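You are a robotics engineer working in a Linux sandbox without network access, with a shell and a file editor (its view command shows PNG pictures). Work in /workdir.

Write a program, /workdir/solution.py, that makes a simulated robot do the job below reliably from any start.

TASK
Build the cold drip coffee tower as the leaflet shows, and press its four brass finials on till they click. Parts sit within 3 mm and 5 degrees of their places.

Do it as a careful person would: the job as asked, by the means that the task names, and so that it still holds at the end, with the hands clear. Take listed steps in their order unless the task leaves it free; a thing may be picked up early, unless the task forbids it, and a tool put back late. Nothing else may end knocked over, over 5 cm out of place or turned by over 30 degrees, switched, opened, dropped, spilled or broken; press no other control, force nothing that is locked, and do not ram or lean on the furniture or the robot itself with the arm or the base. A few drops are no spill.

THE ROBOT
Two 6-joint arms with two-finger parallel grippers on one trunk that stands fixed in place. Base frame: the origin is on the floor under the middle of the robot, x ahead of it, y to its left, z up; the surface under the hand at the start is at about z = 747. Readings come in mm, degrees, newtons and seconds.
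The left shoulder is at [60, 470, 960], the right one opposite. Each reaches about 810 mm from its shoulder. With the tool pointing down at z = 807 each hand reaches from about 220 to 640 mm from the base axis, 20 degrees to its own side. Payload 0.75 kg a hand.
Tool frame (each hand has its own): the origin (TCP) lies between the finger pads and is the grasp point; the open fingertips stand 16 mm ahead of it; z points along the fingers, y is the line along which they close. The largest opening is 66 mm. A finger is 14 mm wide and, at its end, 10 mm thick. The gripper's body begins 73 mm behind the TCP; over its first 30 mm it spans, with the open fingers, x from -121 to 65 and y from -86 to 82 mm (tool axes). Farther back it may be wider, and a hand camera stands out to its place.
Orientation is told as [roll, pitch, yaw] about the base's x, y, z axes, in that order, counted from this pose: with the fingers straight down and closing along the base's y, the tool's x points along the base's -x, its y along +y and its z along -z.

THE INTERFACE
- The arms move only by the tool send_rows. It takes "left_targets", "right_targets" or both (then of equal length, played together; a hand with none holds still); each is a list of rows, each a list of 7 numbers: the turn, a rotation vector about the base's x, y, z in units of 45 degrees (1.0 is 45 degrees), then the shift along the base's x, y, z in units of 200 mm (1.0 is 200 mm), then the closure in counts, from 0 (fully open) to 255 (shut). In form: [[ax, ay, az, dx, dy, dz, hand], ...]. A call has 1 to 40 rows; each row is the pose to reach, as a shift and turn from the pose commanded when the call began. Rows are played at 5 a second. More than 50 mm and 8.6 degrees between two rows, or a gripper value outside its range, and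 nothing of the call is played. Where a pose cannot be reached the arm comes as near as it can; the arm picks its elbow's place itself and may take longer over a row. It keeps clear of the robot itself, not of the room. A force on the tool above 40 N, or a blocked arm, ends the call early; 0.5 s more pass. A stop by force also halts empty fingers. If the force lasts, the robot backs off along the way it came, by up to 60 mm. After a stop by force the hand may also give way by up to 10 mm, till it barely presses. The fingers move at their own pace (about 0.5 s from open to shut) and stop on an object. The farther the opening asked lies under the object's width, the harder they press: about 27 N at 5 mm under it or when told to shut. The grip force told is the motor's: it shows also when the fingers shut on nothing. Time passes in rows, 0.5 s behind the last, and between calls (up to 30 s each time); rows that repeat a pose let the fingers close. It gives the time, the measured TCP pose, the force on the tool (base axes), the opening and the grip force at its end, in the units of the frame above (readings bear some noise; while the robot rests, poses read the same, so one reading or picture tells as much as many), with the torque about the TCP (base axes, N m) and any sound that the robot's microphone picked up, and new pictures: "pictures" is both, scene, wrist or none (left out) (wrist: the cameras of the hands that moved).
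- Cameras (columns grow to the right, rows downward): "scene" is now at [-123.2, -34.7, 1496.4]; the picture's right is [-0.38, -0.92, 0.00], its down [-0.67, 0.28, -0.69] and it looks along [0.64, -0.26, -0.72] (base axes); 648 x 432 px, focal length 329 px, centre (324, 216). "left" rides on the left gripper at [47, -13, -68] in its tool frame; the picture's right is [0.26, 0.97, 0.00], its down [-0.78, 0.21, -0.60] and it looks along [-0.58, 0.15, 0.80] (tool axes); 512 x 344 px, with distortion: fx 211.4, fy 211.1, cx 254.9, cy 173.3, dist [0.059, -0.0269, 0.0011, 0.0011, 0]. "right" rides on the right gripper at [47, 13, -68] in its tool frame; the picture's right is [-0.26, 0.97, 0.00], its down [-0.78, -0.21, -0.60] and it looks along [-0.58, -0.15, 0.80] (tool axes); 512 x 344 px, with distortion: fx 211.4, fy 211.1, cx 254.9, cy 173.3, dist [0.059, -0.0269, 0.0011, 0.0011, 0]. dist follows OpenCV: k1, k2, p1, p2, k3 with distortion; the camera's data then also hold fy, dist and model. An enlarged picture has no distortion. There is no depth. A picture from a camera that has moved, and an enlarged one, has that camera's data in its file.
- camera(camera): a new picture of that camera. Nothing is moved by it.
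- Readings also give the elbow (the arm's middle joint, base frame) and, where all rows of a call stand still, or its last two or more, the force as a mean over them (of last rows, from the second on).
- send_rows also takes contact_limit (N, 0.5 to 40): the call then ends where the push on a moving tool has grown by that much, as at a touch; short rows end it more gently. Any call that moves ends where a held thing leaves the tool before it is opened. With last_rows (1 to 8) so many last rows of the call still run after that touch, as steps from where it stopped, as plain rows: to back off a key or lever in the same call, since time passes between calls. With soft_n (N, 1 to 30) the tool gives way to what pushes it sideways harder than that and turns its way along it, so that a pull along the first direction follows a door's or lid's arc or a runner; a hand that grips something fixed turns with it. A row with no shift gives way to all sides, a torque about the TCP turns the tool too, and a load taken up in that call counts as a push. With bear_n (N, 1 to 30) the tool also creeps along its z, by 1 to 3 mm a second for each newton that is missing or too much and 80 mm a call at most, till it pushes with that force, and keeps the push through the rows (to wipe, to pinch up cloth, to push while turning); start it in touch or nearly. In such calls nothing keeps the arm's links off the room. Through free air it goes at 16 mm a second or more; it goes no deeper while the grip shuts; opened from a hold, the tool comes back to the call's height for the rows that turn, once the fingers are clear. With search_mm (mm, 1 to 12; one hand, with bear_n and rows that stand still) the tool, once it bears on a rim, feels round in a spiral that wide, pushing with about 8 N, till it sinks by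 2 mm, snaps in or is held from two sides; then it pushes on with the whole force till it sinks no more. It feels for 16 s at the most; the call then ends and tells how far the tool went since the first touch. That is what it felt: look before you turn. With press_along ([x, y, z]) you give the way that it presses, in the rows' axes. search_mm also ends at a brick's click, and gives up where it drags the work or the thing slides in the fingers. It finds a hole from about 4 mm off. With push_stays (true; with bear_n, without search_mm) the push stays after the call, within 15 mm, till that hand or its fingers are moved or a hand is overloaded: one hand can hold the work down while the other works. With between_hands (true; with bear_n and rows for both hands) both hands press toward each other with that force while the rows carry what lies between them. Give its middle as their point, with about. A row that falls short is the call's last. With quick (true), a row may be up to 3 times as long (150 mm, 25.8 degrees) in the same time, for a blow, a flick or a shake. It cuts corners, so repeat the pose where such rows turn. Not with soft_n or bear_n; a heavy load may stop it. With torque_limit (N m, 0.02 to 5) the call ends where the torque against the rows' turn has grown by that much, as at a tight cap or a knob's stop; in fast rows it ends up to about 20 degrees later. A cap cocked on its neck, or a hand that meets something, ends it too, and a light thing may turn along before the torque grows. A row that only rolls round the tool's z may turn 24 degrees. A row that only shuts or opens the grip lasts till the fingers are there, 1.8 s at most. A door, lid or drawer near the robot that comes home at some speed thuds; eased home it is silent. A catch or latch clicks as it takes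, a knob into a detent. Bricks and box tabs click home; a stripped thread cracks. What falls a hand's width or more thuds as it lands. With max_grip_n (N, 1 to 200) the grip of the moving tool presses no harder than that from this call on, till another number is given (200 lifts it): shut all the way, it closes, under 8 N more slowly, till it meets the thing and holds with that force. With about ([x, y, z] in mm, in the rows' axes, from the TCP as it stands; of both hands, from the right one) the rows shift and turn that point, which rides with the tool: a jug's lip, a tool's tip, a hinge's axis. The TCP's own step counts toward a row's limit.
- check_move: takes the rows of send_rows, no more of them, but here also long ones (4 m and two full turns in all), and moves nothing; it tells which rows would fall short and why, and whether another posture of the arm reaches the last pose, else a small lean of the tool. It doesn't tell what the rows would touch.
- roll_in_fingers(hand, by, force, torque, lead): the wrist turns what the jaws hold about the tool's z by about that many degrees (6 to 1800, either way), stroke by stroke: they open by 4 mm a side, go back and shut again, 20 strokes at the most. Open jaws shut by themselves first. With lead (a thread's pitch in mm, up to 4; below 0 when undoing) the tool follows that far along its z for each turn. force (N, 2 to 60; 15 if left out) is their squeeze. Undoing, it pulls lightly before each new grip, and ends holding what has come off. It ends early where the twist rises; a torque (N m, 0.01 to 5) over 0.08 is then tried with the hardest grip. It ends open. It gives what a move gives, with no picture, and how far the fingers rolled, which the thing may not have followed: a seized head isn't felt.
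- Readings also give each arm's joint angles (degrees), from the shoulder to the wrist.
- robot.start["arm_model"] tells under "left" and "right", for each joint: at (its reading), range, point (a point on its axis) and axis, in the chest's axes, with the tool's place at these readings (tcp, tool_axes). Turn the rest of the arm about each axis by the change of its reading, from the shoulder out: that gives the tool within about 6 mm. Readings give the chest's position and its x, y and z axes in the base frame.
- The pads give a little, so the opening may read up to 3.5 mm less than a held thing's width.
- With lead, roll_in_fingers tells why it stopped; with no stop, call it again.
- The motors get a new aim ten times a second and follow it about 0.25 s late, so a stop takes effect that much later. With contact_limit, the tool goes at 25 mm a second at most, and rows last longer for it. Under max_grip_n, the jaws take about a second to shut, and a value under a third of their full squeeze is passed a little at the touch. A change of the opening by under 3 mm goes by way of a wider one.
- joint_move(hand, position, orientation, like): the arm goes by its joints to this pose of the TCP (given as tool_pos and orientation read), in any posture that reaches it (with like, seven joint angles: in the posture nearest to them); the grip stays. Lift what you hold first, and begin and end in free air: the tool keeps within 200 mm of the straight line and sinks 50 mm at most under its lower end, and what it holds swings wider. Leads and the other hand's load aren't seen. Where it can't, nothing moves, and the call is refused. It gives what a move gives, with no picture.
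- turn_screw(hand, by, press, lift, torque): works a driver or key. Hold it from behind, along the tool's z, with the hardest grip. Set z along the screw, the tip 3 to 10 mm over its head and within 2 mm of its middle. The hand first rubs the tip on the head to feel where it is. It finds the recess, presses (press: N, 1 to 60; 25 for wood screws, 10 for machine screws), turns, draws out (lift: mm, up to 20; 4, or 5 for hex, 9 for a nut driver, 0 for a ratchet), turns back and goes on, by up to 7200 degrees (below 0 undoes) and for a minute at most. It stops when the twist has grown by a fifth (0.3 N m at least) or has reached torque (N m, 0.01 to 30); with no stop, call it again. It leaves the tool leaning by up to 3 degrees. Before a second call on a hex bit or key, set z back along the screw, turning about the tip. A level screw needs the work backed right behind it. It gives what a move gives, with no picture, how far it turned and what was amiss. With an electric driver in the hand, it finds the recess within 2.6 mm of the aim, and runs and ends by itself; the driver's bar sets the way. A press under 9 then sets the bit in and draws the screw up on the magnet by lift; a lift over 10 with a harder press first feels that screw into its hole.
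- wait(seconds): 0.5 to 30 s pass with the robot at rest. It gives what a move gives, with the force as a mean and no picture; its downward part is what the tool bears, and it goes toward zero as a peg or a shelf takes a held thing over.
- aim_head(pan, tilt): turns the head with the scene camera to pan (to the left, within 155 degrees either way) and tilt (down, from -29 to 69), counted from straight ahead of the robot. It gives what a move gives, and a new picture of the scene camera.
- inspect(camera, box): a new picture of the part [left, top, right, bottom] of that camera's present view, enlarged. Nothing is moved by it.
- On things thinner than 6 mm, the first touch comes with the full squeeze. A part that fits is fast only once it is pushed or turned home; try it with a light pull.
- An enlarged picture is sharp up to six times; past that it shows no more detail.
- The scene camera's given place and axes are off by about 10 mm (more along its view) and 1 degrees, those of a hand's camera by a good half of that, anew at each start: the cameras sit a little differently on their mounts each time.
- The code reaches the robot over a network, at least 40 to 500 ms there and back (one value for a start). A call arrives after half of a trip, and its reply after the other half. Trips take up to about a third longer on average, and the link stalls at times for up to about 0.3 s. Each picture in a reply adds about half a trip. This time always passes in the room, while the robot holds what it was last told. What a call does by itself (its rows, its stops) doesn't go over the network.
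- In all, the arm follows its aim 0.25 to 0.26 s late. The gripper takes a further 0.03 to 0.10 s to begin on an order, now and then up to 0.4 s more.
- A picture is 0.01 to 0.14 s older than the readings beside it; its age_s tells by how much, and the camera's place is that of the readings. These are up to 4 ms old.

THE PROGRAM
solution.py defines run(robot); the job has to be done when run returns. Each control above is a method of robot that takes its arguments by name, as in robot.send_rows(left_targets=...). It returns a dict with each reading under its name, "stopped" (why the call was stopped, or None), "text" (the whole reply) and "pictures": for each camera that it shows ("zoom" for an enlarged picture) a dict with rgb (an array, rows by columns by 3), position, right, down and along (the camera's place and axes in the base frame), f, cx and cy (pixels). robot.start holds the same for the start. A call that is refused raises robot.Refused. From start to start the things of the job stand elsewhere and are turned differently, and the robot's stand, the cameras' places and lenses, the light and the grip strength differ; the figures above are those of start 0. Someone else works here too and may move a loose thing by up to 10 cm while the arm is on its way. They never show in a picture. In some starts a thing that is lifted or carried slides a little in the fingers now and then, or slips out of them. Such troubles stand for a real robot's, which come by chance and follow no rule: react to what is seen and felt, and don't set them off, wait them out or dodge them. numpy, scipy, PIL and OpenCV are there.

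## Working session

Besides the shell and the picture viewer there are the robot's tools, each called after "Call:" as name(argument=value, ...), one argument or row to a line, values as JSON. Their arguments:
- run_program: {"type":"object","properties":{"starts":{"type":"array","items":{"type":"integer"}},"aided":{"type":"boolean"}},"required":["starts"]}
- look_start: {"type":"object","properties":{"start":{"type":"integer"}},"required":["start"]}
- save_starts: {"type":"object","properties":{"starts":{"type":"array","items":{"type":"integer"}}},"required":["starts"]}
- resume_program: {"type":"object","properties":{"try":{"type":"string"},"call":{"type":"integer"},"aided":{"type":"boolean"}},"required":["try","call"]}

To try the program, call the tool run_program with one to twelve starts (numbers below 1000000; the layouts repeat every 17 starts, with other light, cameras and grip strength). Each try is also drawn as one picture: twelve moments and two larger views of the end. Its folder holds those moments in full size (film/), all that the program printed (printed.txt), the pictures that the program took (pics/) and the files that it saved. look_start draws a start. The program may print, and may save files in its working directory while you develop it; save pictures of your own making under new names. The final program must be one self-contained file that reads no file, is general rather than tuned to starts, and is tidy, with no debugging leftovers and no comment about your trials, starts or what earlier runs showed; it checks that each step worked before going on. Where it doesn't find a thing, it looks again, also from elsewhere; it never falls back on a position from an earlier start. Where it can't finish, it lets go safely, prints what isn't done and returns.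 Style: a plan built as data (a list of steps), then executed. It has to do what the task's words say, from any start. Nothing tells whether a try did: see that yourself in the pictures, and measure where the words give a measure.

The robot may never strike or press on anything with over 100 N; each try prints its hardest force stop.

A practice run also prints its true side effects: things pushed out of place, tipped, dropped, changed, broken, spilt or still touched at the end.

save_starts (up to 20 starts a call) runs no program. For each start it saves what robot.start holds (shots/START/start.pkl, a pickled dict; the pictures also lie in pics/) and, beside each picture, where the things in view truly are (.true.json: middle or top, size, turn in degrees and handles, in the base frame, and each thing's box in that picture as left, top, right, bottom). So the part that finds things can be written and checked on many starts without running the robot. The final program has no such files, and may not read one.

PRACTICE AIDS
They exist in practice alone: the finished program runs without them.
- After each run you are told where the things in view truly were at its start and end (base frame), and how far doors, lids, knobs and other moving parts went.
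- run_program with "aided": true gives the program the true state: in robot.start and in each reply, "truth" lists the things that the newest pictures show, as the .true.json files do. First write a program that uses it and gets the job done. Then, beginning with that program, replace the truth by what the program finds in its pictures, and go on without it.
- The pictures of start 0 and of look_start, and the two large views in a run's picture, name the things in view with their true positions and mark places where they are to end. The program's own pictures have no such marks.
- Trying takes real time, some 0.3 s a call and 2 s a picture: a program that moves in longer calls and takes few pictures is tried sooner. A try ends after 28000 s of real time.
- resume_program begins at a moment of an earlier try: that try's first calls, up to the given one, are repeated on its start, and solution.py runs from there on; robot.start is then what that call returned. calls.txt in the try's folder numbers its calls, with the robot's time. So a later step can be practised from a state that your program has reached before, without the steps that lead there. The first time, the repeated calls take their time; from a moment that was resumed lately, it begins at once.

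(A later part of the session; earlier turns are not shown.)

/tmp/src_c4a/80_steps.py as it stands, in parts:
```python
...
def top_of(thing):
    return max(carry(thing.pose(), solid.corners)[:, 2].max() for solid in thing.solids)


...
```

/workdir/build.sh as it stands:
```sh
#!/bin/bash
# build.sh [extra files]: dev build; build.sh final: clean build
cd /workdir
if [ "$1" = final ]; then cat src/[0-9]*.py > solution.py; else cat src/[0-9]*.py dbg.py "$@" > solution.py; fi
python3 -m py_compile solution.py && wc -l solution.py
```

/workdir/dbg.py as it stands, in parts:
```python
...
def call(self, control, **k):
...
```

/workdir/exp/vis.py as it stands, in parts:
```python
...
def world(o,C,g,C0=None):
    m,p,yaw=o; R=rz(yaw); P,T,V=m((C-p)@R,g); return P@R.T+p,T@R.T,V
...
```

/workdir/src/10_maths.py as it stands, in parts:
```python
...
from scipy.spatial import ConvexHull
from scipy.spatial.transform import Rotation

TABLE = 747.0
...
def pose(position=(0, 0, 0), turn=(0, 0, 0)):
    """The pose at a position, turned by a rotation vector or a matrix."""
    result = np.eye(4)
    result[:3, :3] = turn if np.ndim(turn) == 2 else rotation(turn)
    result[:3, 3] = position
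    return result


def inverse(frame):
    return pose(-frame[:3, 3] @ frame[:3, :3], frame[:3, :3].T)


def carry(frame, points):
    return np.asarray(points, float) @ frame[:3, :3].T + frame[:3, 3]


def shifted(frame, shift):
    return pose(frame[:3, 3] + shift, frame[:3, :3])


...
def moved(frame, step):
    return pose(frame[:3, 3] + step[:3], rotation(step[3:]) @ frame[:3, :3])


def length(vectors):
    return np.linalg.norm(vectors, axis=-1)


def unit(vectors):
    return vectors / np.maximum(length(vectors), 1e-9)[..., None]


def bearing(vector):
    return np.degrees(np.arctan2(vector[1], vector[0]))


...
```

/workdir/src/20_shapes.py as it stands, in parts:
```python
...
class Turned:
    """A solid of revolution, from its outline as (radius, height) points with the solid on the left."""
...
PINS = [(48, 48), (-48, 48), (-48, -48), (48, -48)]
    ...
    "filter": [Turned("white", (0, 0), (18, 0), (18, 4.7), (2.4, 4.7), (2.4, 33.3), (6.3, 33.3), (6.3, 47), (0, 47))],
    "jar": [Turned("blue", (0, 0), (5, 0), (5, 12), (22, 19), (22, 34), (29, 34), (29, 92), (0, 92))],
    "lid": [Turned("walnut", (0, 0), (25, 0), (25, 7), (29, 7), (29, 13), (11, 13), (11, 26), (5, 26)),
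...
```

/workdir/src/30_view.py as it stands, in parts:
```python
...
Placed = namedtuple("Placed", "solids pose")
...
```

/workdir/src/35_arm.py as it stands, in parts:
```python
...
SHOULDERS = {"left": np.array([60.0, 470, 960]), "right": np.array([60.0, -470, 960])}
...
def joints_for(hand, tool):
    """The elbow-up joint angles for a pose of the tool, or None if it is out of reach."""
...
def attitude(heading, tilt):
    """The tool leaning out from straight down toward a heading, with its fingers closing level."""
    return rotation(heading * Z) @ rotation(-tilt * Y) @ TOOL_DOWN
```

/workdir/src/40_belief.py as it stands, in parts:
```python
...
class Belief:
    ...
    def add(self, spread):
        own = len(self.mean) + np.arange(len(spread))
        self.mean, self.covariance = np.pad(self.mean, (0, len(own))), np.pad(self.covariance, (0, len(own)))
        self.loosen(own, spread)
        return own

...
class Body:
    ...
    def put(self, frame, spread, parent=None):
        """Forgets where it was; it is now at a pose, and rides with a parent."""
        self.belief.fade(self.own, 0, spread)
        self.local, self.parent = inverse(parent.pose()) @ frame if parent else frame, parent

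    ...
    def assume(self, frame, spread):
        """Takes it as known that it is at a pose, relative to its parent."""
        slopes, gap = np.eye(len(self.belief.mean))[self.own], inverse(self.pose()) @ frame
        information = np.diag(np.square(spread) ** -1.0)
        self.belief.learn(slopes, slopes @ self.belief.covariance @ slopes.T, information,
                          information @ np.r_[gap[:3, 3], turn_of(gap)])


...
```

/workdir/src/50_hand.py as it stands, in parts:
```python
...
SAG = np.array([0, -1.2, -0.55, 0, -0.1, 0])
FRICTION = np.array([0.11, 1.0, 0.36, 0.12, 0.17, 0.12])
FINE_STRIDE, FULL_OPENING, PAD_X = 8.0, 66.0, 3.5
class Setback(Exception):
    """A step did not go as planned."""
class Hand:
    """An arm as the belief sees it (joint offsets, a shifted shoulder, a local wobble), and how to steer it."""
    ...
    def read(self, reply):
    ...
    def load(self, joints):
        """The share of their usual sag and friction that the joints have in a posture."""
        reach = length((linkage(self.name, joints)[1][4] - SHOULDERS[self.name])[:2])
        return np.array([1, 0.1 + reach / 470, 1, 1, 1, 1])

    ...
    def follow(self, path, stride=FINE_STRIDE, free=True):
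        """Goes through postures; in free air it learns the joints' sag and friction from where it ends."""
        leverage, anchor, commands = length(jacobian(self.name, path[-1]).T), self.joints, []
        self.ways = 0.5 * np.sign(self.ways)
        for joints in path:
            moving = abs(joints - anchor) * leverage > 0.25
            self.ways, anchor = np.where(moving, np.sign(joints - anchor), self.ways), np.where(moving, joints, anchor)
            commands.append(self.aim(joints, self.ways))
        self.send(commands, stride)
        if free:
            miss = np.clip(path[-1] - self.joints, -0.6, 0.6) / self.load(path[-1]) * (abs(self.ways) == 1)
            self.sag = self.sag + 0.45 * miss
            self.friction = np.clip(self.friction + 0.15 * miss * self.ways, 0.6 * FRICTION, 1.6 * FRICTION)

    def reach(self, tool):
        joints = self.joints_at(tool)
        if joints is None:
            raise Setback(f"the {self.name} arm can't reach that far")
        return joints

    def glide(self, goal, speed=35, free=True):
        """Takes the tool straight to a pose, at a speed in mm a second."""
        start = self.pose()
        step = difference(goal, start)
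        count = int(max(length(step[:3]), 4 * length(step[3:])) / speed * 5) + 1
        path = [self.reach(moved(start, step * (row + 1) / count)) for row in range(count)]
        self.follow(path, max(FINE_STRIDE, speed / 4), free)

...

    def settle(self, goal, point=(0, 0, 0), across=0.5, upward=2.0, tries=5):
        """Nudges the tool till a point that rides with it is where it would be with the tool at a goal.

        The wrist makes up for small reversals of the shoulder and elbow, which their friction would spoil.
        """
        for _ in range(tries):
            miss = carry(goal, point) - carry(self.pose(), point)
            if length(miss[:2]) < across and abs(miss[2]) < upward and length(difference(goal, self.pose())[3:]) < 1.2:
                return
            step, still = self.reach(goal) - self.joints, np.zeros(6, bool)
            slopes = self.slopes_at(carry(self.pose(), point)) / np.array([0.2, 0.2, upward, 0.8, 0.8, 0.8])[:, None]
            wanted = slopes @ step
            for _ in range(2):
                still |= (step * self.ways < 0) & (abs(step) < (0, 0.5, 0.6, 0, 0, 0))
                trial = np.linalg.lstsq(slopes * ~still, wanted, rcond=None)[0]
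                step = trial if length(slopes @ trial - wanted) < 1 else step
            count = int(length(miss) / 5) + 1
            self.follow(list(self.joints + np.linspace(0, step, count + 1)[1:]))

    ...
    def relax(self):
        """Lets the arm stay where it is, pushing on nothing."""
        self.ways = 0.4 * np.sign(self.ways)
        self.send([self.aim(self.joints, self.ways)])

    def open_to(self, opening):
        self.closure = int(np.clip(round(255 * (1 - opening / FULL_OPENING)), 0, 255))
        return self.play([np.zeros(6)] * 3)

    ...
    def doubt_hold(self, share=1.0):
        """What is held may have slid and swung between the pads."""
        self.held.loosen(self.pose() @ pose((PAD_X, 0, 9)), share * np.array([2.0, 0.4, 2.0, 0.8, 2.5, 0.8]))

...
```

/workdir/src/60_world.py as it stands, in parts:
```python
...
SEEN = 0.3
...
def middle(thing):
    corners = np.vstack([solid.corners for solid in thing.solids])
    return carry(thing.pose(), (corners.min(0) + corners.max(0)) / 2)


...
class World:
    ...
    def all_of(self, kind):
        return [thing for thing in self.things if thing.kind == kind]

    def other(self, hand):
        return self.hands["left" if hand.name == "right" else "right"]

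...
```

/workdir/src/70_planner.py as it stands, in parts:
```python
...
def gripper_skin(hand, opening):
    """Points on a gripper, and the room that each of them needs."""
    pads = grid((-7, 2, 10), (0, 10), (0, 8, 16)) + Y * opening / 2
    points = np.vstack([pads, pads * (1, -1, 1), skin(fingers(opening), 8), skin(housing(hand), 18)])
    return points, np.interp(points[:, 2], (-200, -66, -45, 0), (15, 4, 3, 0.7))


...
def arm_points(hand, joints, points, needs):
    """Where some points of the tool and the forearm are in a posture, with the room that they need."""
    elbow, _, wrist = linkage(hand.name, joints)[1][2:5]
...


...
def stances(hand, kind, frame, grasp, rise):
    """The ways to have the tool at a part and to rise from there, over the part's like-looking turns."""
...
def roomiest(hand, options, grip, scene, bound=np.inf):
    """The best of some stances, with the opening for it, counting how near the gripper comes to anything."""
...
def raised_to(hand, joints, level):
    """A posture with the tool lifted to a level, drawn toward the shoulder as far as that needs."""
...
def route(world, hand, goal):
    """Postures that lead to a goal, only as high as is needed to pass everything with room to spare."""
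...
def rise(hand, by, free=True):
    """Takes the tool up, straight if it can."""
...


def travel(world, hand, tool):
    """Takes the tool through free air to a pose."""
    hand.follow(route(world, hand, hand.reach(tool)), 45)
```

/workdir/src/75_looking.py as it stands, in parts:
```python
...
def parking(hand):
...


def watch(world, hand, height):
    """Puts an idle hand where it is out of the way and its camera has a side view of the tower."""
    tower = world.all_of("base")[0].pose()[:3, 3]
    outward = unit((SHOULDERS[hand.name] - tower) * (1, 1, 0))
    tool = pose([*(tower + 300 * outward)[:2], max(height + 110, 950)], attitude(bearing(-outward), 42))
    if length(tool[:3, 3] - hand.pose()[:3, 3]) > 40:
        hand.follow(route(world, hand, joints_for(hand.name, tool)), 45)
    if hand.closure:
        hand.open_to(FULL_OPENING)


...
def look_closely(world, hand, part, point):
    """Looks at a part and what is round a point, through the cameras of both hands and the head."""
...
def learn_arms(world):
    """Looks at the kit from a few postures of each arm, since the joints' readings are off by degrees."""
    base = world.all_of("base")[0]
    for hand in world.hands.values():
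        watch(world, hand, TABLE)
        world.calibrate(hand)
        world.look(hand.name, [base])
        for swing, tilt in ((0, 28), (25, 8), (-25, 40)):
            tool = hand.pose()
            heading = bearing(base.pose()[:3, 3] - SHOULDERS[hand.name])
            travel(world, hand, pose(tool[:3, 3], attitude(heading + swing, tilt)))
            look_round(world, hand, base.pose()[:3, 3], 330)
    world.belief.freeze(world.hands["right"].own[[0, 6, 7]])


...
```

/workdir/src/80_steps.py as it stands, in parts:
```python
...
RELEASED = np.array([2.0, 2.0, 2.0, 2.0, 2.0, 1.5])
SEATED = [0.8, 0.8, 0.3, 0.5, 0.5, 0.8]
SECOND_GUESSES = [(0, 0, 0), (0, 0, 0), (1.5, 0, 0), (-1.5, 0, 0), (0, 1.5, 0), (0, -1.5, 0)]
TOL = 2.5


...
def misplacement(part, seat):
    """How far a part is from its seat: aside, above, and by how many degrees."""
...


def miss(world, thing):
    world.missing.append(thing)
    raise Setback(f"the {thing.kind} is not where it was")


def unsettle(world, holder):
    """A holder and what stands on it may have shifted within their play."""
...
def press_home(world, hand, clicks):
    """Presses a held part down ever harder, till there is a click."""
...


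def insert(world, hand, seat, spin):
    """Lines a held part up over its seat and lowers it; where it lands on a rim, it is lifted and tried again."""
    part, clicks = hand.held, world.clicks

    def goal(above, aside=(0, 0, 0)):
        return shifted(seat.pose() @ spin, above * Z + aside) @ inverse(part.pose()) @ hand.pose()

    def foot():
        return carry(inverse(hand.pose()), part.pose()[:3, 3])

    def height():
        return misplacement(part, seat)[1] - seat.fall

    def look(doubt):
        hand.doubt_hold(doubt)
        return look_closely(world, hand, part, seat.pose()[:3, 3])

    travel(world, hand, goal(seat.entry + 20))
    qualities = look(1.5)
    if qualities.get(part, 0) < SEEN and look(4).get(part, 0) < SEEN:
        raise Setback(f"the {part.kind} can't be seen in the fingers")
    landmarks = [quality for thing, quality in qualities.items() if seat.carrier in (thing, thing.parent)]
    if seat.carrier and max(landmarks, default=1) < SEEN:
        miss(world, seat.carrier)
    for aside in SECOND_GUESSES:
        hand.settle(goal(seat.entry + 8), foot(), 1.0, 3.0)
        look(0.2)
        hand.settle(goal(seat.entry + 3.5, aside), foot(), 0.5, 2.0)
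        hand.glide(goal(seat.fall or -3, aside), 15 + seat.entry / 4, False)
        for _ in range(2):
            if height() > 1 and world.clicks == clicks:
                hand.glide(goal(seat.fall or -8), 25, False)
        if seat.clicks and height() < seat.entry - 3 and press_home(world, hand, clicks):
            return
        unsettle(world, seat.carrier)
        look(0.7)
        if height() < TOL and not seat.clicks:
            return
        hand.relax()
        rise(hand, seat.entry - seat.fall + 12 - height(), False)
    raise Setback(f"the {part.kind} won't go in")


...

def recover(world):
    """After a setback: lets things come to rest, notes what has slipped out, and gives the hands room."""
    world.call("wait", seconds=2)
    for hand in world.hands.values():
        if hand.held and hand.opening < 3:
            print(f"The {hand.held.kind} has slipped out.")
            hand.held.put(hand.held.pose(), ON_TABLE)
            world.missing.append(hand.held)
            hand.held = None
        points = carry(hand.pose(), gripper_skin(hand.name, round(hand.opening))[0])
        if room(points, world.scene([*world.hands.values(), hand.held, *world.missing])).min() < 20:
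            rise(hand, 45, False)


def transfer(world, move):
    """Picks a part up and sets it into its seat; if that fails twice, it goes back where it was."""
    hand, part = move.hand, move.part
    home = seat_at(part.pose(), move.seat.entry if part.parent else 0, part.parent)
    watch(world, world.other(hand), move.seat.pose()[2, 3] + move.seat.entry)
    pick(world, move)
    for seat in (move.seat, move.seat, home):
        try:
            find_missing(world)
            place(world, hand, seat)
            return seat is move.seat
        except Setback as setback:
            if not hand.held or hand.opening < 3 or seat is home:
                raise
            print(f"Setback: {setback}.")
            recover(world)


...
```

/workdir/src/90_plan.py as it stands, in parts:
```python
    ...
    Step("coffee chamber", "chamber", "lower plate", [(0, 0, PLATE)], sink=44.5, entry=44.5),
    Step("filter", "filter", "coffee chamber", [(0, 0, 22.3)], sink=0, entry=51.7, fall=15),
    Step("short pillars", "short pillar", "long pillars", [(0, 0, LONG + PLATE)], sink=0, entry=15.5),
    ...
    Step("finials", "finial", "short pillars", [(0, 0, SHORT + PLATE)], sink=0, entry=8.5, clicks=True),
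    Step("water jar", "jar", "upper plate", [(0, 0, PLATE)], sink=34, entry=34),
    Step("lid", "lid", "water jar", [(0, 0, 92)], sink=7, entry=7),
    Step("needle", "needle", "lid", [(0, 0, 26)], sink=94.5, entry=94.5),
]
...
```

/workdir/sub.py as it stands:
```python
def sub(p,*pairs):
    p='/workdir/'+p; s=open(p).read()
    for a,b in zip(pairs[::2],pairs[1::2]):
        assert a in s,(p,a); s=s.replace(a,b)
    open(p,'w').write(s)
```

```bash
cd /workdir; python3 - <<'EOF'
exec(open('/workdir/sub.py').read())
sub('src/20_shapes.py','''    "jar": [Turned("blue", (0, 0), (5, 0), (5, 12), (22, 19), (22, 34), (29, 34), (29, 92), (0, 92))],''',
'''    "jar": [Turned("blue", (21.6, 32), (29, 32), (29, 92), (0, 92)),
            Turned("brass", (0, 0), (2.6, 0), (4.6, 20), (21.6, 20), (21.6, 32))],''')
sub('src/50_hand.py','''            miss = np.clip(path[-1] - self.joints, -0.6, 0.6) / self.load(path[-1]) * (abs(self.ways) == 1)
            self.sag = self.sag + 0.45 * miss
            self.friction = np.clip(self.friction + 0.15 * miss * self.ways, 0.6 * FRICTION, 1.6 * FRICTION)
''','''            if length((self.pose(joints=path[-1]) - self.pose())[:2, 3]) > 20:
                self.relax()
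                raise Setback(f"something is in the way of the {self.name} arm")
            miss = np.clip(path[-1] - self.joints, -0.6, 0.6) / self.load(path[-1]) * (abs(self.ways) == 1)
            self.sag = np.clip(self.sag + 0.25 * miss, SAG - 1.2, SAG + 1.2)
            self.friction = np.clip(self.friction + 0.07 * miss * self.ways, 0.6 * FRICTION, 1.6 * FRICTION)
''',
'across=0.5, upward=2.0, tries=5):','across=0.5, upward=2.0, tries=5, free=True):',
'self.follow(list(self.joints + np.linspace(0, step, count + 1)[1:]))','self.follow(list(self.joints + np.linspace(0, step, count + 1)[1:]), free=free)')

sub('src/75_looking.py','''def watch(world, hand, height):
    """Puts an idle hand where it is out of the way and its camera has a side view of the tower."""
    tower = world.all_of("base")[0].pose()[:3, 3]
    outward = unit((SHOULDERS[hand.name] - tower) * (1, 1, 0))
    tool = pose([*(tower + 300 * outward)[:2], max(height + 110, 950)], attitude(bearing(-outward), 42))
    if length(tool[:3, 3] - hand.pose()[:3, 3]) > 40:
        hand.follow(route(world, hand, joints_for(hand.name, tool)), 45)
    if hand.closure:
        hand.open_to(FULL_OPENING)
''','''def watching(world, hand, height):
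    """A pose of an idle hand in which its camera has a side view of the tower at a height."""
    tower = world.all_of("base")[0].pose()[:3, 3]
    outward = unit((SHOULDERS[hand.name] - tower) * (1, 1, 0))
    return pose([*(tower + 300 * outward)[:2], max(height + 110, 950)], attitude(bearing(-outward), 42))


def stand_by(world, hand, height, work=None):
    """Has an idle hand watch the tower, or parks it if the other is there or is to work there, at a pose."""
    def body(of, joints):
        return arm_points(of, joints, *gripper_skin(of.name, FULL_OPENING))

    busy, tool = world.other(hand), watching(world, hand, height)
    postures = [busy.joints]
    if work is not None:
        postures += [busy.reach(work), raised_to(busy, busy.reach(work), work[2, 3] + 100)]
    mine, needs = body(hand, joints_for(hand.name, tool))
    for theirs, their_needs in (body(busy, joints) for joints in postures):
        if (cdist(mine, theirs) - needs[:, None] - their_needs).min() < 45:
            tool = parking(hand)
    if length(tool[:3, 3] - hand.pose()[:3, 3]) > 40:
        hand.follow(route(world, hand, joints_for(hand.name, tool)), 45)
    if hand.closure:
        hand.open_to(FULL_OPENING)
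''','        watch(world, hand, TABLE)','        stand_by(world, hand, TABLE)')
sub('src/10_maths.py','from scipy.spatial.transform','from scipy.spatial.distance import cdist\nfrom scipy.spatial.transform')

s=open('/workdir/src/80_steps.py').read()
i,j=s.index('def insert('),s.index('def recover(')
s=s[:i]+'''def insert(world, hand, seat, spin):
    """Lines a held part up over its seat and lowers it; where it lands on a rim, it is lifted and tried again."""
    part, clicks, hover = hand.held, world.clicks, seat.fall or 3

    def goal(above, aside=(0, 0, 0)):
        return shifted(seat.pose() @ spin, above * Z + aside) @ inverse(part.pose()) @ hand.pose()

    def foot():
        return carry(inverse(hand.pose()), part.pose()[:3, 3])

    def height():
        return misplacement(part, seat)[1]

    def look(doubt):
        hand.doubt_hold(doubt)
        return look_closely(world, hand, part, seat.pose()[:3, 3])

    watched = seat.pose()[2, 3] + seat.entry
    stand_by(world, world.other(hand), watched, goal(seat.fall))
    travel(world, hand, goal(seat.entry + 20))
    stand_by(world, world.other(hand), watched, goal(seat.fall))
    qualities = look(1.5)
    if qualities.get(part, 0) < SEEN and look(4).get(part, 0) < SEEN:
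        raise Setback(f"the {part.kind} can't be seen in the fingers")
    landmarks = [quality for thing, quality in qualities.items() if seat.carrier in (thing, thing.parent)]
    if seat.carrier and max(landmarks, default=1) < SEEN:
        miss(world, seat.carrier)
    for aside in SECOND_GUESSES:
        hand.settle(goal(seat.entry + 8), foot(), 1.0, 3.0)
        look(0.2)
        hand.settle(goal(seat.entry + 3.5, aside), foot(), 0.5, 2.0)
        if not seat.clicks:
            hand.glide(goal(hover, aside), 15 + seat.entry / 4, False)
            if height() < (hover + seat.entry) / 2 + 1:
                aside = centring(seat)
                hand.settle(goal(hover, aside), foot(), 0.6, 1.5, 3, False)
        for depth in () if seat.fall else (2, 6, 8):
            if height() > 1 and world.clicks == clicks:
                hand.glide(goal(-depth, aside), 20, False)
        if seat.clicks and height() < seat.entry - 3 and press_home(world, hand, clicks):
            return
        unsettle(world, seat.carrier)
        look(0.7)
        if height() < HOME + 1.3 * seat.fall and not seat.clicks:
            return
        hand.relax()
        rise(hand, seat.entry + 12 - height(), False)
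    raise Setback(f"the {part.kind} won't go in")


def sits_right(world, hand, part, seat):
    """Looks at a part that was let go: None if it is not seen in its seat, else whether it is home and level."""
    if look_closely(world, hand, part, middle(part)).get(part, 0) < SEEN:
        return None
    aside, above, lean = misplacement(part, seat)
    return not seat.carrier or (aside < 3 and above < HOME and (lean < 4 or seat.clicks))


def place(world, hand, seat):
    """Sets a held part into a seat, lets go, and checks how it sits."""
    part, release = hand.held, shifted(seat.pose(), seat.fall * Z)
    options = stances(hand, part.kind, release, inverse(part.pose()) @ hand.pose(), seat.entry - seat.fall + 20)
    if not options:
        raise Setback(f"the {part.kind} lies badly in the fingers")
    scene = world.scene([*world.hands.values(), part]) + [Placed(part.solids, seat.pose())]
    stance = roomiest(hand, options, hand.grip, scene)
    spin = inverse(release) @ (options[0] if stance.frame is None else stance).frame
    insert(world, hand, seat, spin)
    if not seat.fall:
        hand.relax()
    hand.open_to(hand.grip.width + 5 if seat.fall or stance.frame is None else stance.jaw)
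    hand.held = None
    part.put(seat.pose() @ spin, RELEASED, seat.carrier)
    rise(hand, top_of(part) - hand.pose()[2, 3] + 40 + seat.fall)
    unsettle(world, seat.carrier)
    if not sits_right(world, hand, part, seat):
        stand_by(world, hand, top_of(part))
        part.put(seat.pose() @ spin, 2 * RELEASED, seat.carrier)
        verdict = sits_right(world, hand, part, seat)
        if verdict is None:
            miss(world, part)
        if not verdict:
            raise Setback(f"the {part.kind} does not sit right")
    if seat.carrier:
        part.assume(seat.pose() @ spin, SEATED)


'''+s[j:]
open('/workdir/src/80_steps.py','w').write(s)
sub('src/80_steps.py','TOL = 2.5\n','HOME = 2.5\n',
'''def miss(world, thing):''','''def centring(seat):
    """A shift within a seat's play that leads toward the place which the base sets, lest small offsets add up."""
    if seat.carrier is None or seat.carrier.kind != "base":
        return np.zeros(3)
    base = seat.carrier.pose()
    offsets = np.array([(0, 0), *PINS]) - carry(inverse(base), seat.pose()[:3, 3])[:2]
    offset = base[:3, :2] @ min(offsets, key=length) * (1, 1, 0)
    return unit(offset) * min(1.3 * length(offset), 2.0)


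def miss(world, thing):''',
'''    watch(world, world.other(hand), move.seat.pose()[2, 3] + move.seat.entry)
''','''    stand_by(world, world.other(hand), move.seat.pose()[2, 3] + move.seat.entry, part.pose() @ move.grasp)
''')
sub('src/90_plan.py','(0, 0, 22.3)], sink=0, entry=51.7, fall=15','(0, 0, 21.6)], sink=0, entry=52.4, fall=18',
'sink=34, entry=34','sink=32, entry=32','sink=94.5, entry=94.5','sink=91.4, entry=91.4')
EOF
grep -n "watch(" src/*.py; python3 /tmp/e.py 17 20 24 25
```

```text
17 56 [410. -98.] car:r0/4 lon:r20/2 lon:r20/2 lon:r20/2 lon:r20/2 pla:r20/2 cha:r20/2 fil:r10/1 sho:r20/2 sho:r10/2 sho:r10/2 sho:r20/2 pla:l35/4 fin:r41/4 fin:l50/6 fin:l46/4 fin:l20/3 jar:r10/2 lid:r10/3 nee:r20/1
20 25 [436. -33.] car:r0/4 lon:r41/3 lon:r46/4 lon:r54/6 lon:r62/7 pla:l20/2 cha:r20/2 fil:l28/1 sho:r35/2 sho:r35/2 sho:r41/2 sho:r46/4 pla:l20/2 fin:r28/3 fin:l46/4 fin:l28/3 fin:l10/2 jar:r20/2 lid:r20/4 nee:r35/2
24 38 [444.  -4.] car:r20/4 lon:r35/2 lon:r28/2 lon:r28/2 lon:r28/2 pla:l10/1 cha:r20/2 fil:r41/2 sho:r35/3 sho:r28/2 sho:r20/3 sho:r0/3 pla:l20/2 fin:l41/3 fin:l28/3 fin:l20/2 fin:l54/12 jar:r28/3 lid:l58/15 nee:r58/3
25 finials
     left [623.  -8.] [382.  88.] 3 -S -S -S -S -S -S -S -S xS -S xS -S
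     left [623.  -8.] [382.  88.] 5 -S -S -S -S -S -S -S xS xS -S xS -S
     right [623.  -8.] [382.  88.] 3 -- -- -- -- -S -S -S xS xS -S xS -S
     right [623.  -8.] [382.  88.] 5 -- -- -- -- -S -S -S xS xS -S xS xS
25 38 [440.  52.] car:r20/4 lon:r41/3 lon:r28/2 lon:r28/2 lon:r20/2 pla:l0/1 cha:r35/2 fil:r28/1 sho:r46/4 sho:r28/3 sho:r28/3 sho:r20/3 pla:l10/1 fin:l41/3 fin:l20/3 fin:l10/2 fin:NONE jar:r35/4 lid:r46/4 nee:r58/3
```

```bash
cd /workdir; python3 - <<'EOF'
exec(open('/workdir/sub.py').read())
sub('src/70_planner.py','''    """Takes the tool through free air to a pose."""
    hand.follow(route(world, hand, hand.reach(tool)), 45)''','''    """Takes the tool through free air to a pose, gently if it holds something."""
    hand.follow(route(world, hand, hand.reach(tool)), 18 if hand.held else 45)''')
EOF
cat > drop.py <<'EOF'

# ---- practice only: lets go of some parts on purpose, to exercise the recovery
_START = int(os.getcwd().split('start')[-1].split('_')[0]) if 'start' in os.getcwd() else 0
_rng = np.random.default_rng(_START); _armed = {}; _dropped = set()
DROP = globals().get('DROP', lambda kind: 0.25 if _START % 2 else 0)
_take = Hand.take
def take(self, part, grip):
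    _take(self, part, grip)
    if id(part) not in _dropped and _rng.random() < DROP(part.kind): _dropped.add(id(part)); _armed[self.name] = _rng.integers(1, 3)
Hand.take = take
_play = Hand.play
def play(self, steps, **o):
    if self.held and _armed.get(self.name, 0) > 0 and len(steps) > 6:
        _armed[self.name] -= 1
        if _armed[self.name] == 0:
            k = int(_rng.integers(4, min(len(steps) - 2, 12))); steps = steps[:k + 2]
            c = int(max(0, 255 * (1 - (self.opening + 10) / 66)))
            rows = [[*(s[3:] / 45).tolist(), *(s[:3] / 200).tolist(), 255 if i < k - 1 else c] for i, s in enumerate(steps)]
            self.world.call('send_rows', **{self.name + '_targets': rows}); self.command = moved(self.command, steps[-1])
            _play(self, [np.zeros(6)] * 5); print('TEST DROP', self.held.kind, self.held.pose()[:3, 3].round())
            raise Setback('test drop')
    return _play(self, steps, **o)
Hand.play = play
EOF
./build.sh drop.py
```

```text
1887 solution.py
```

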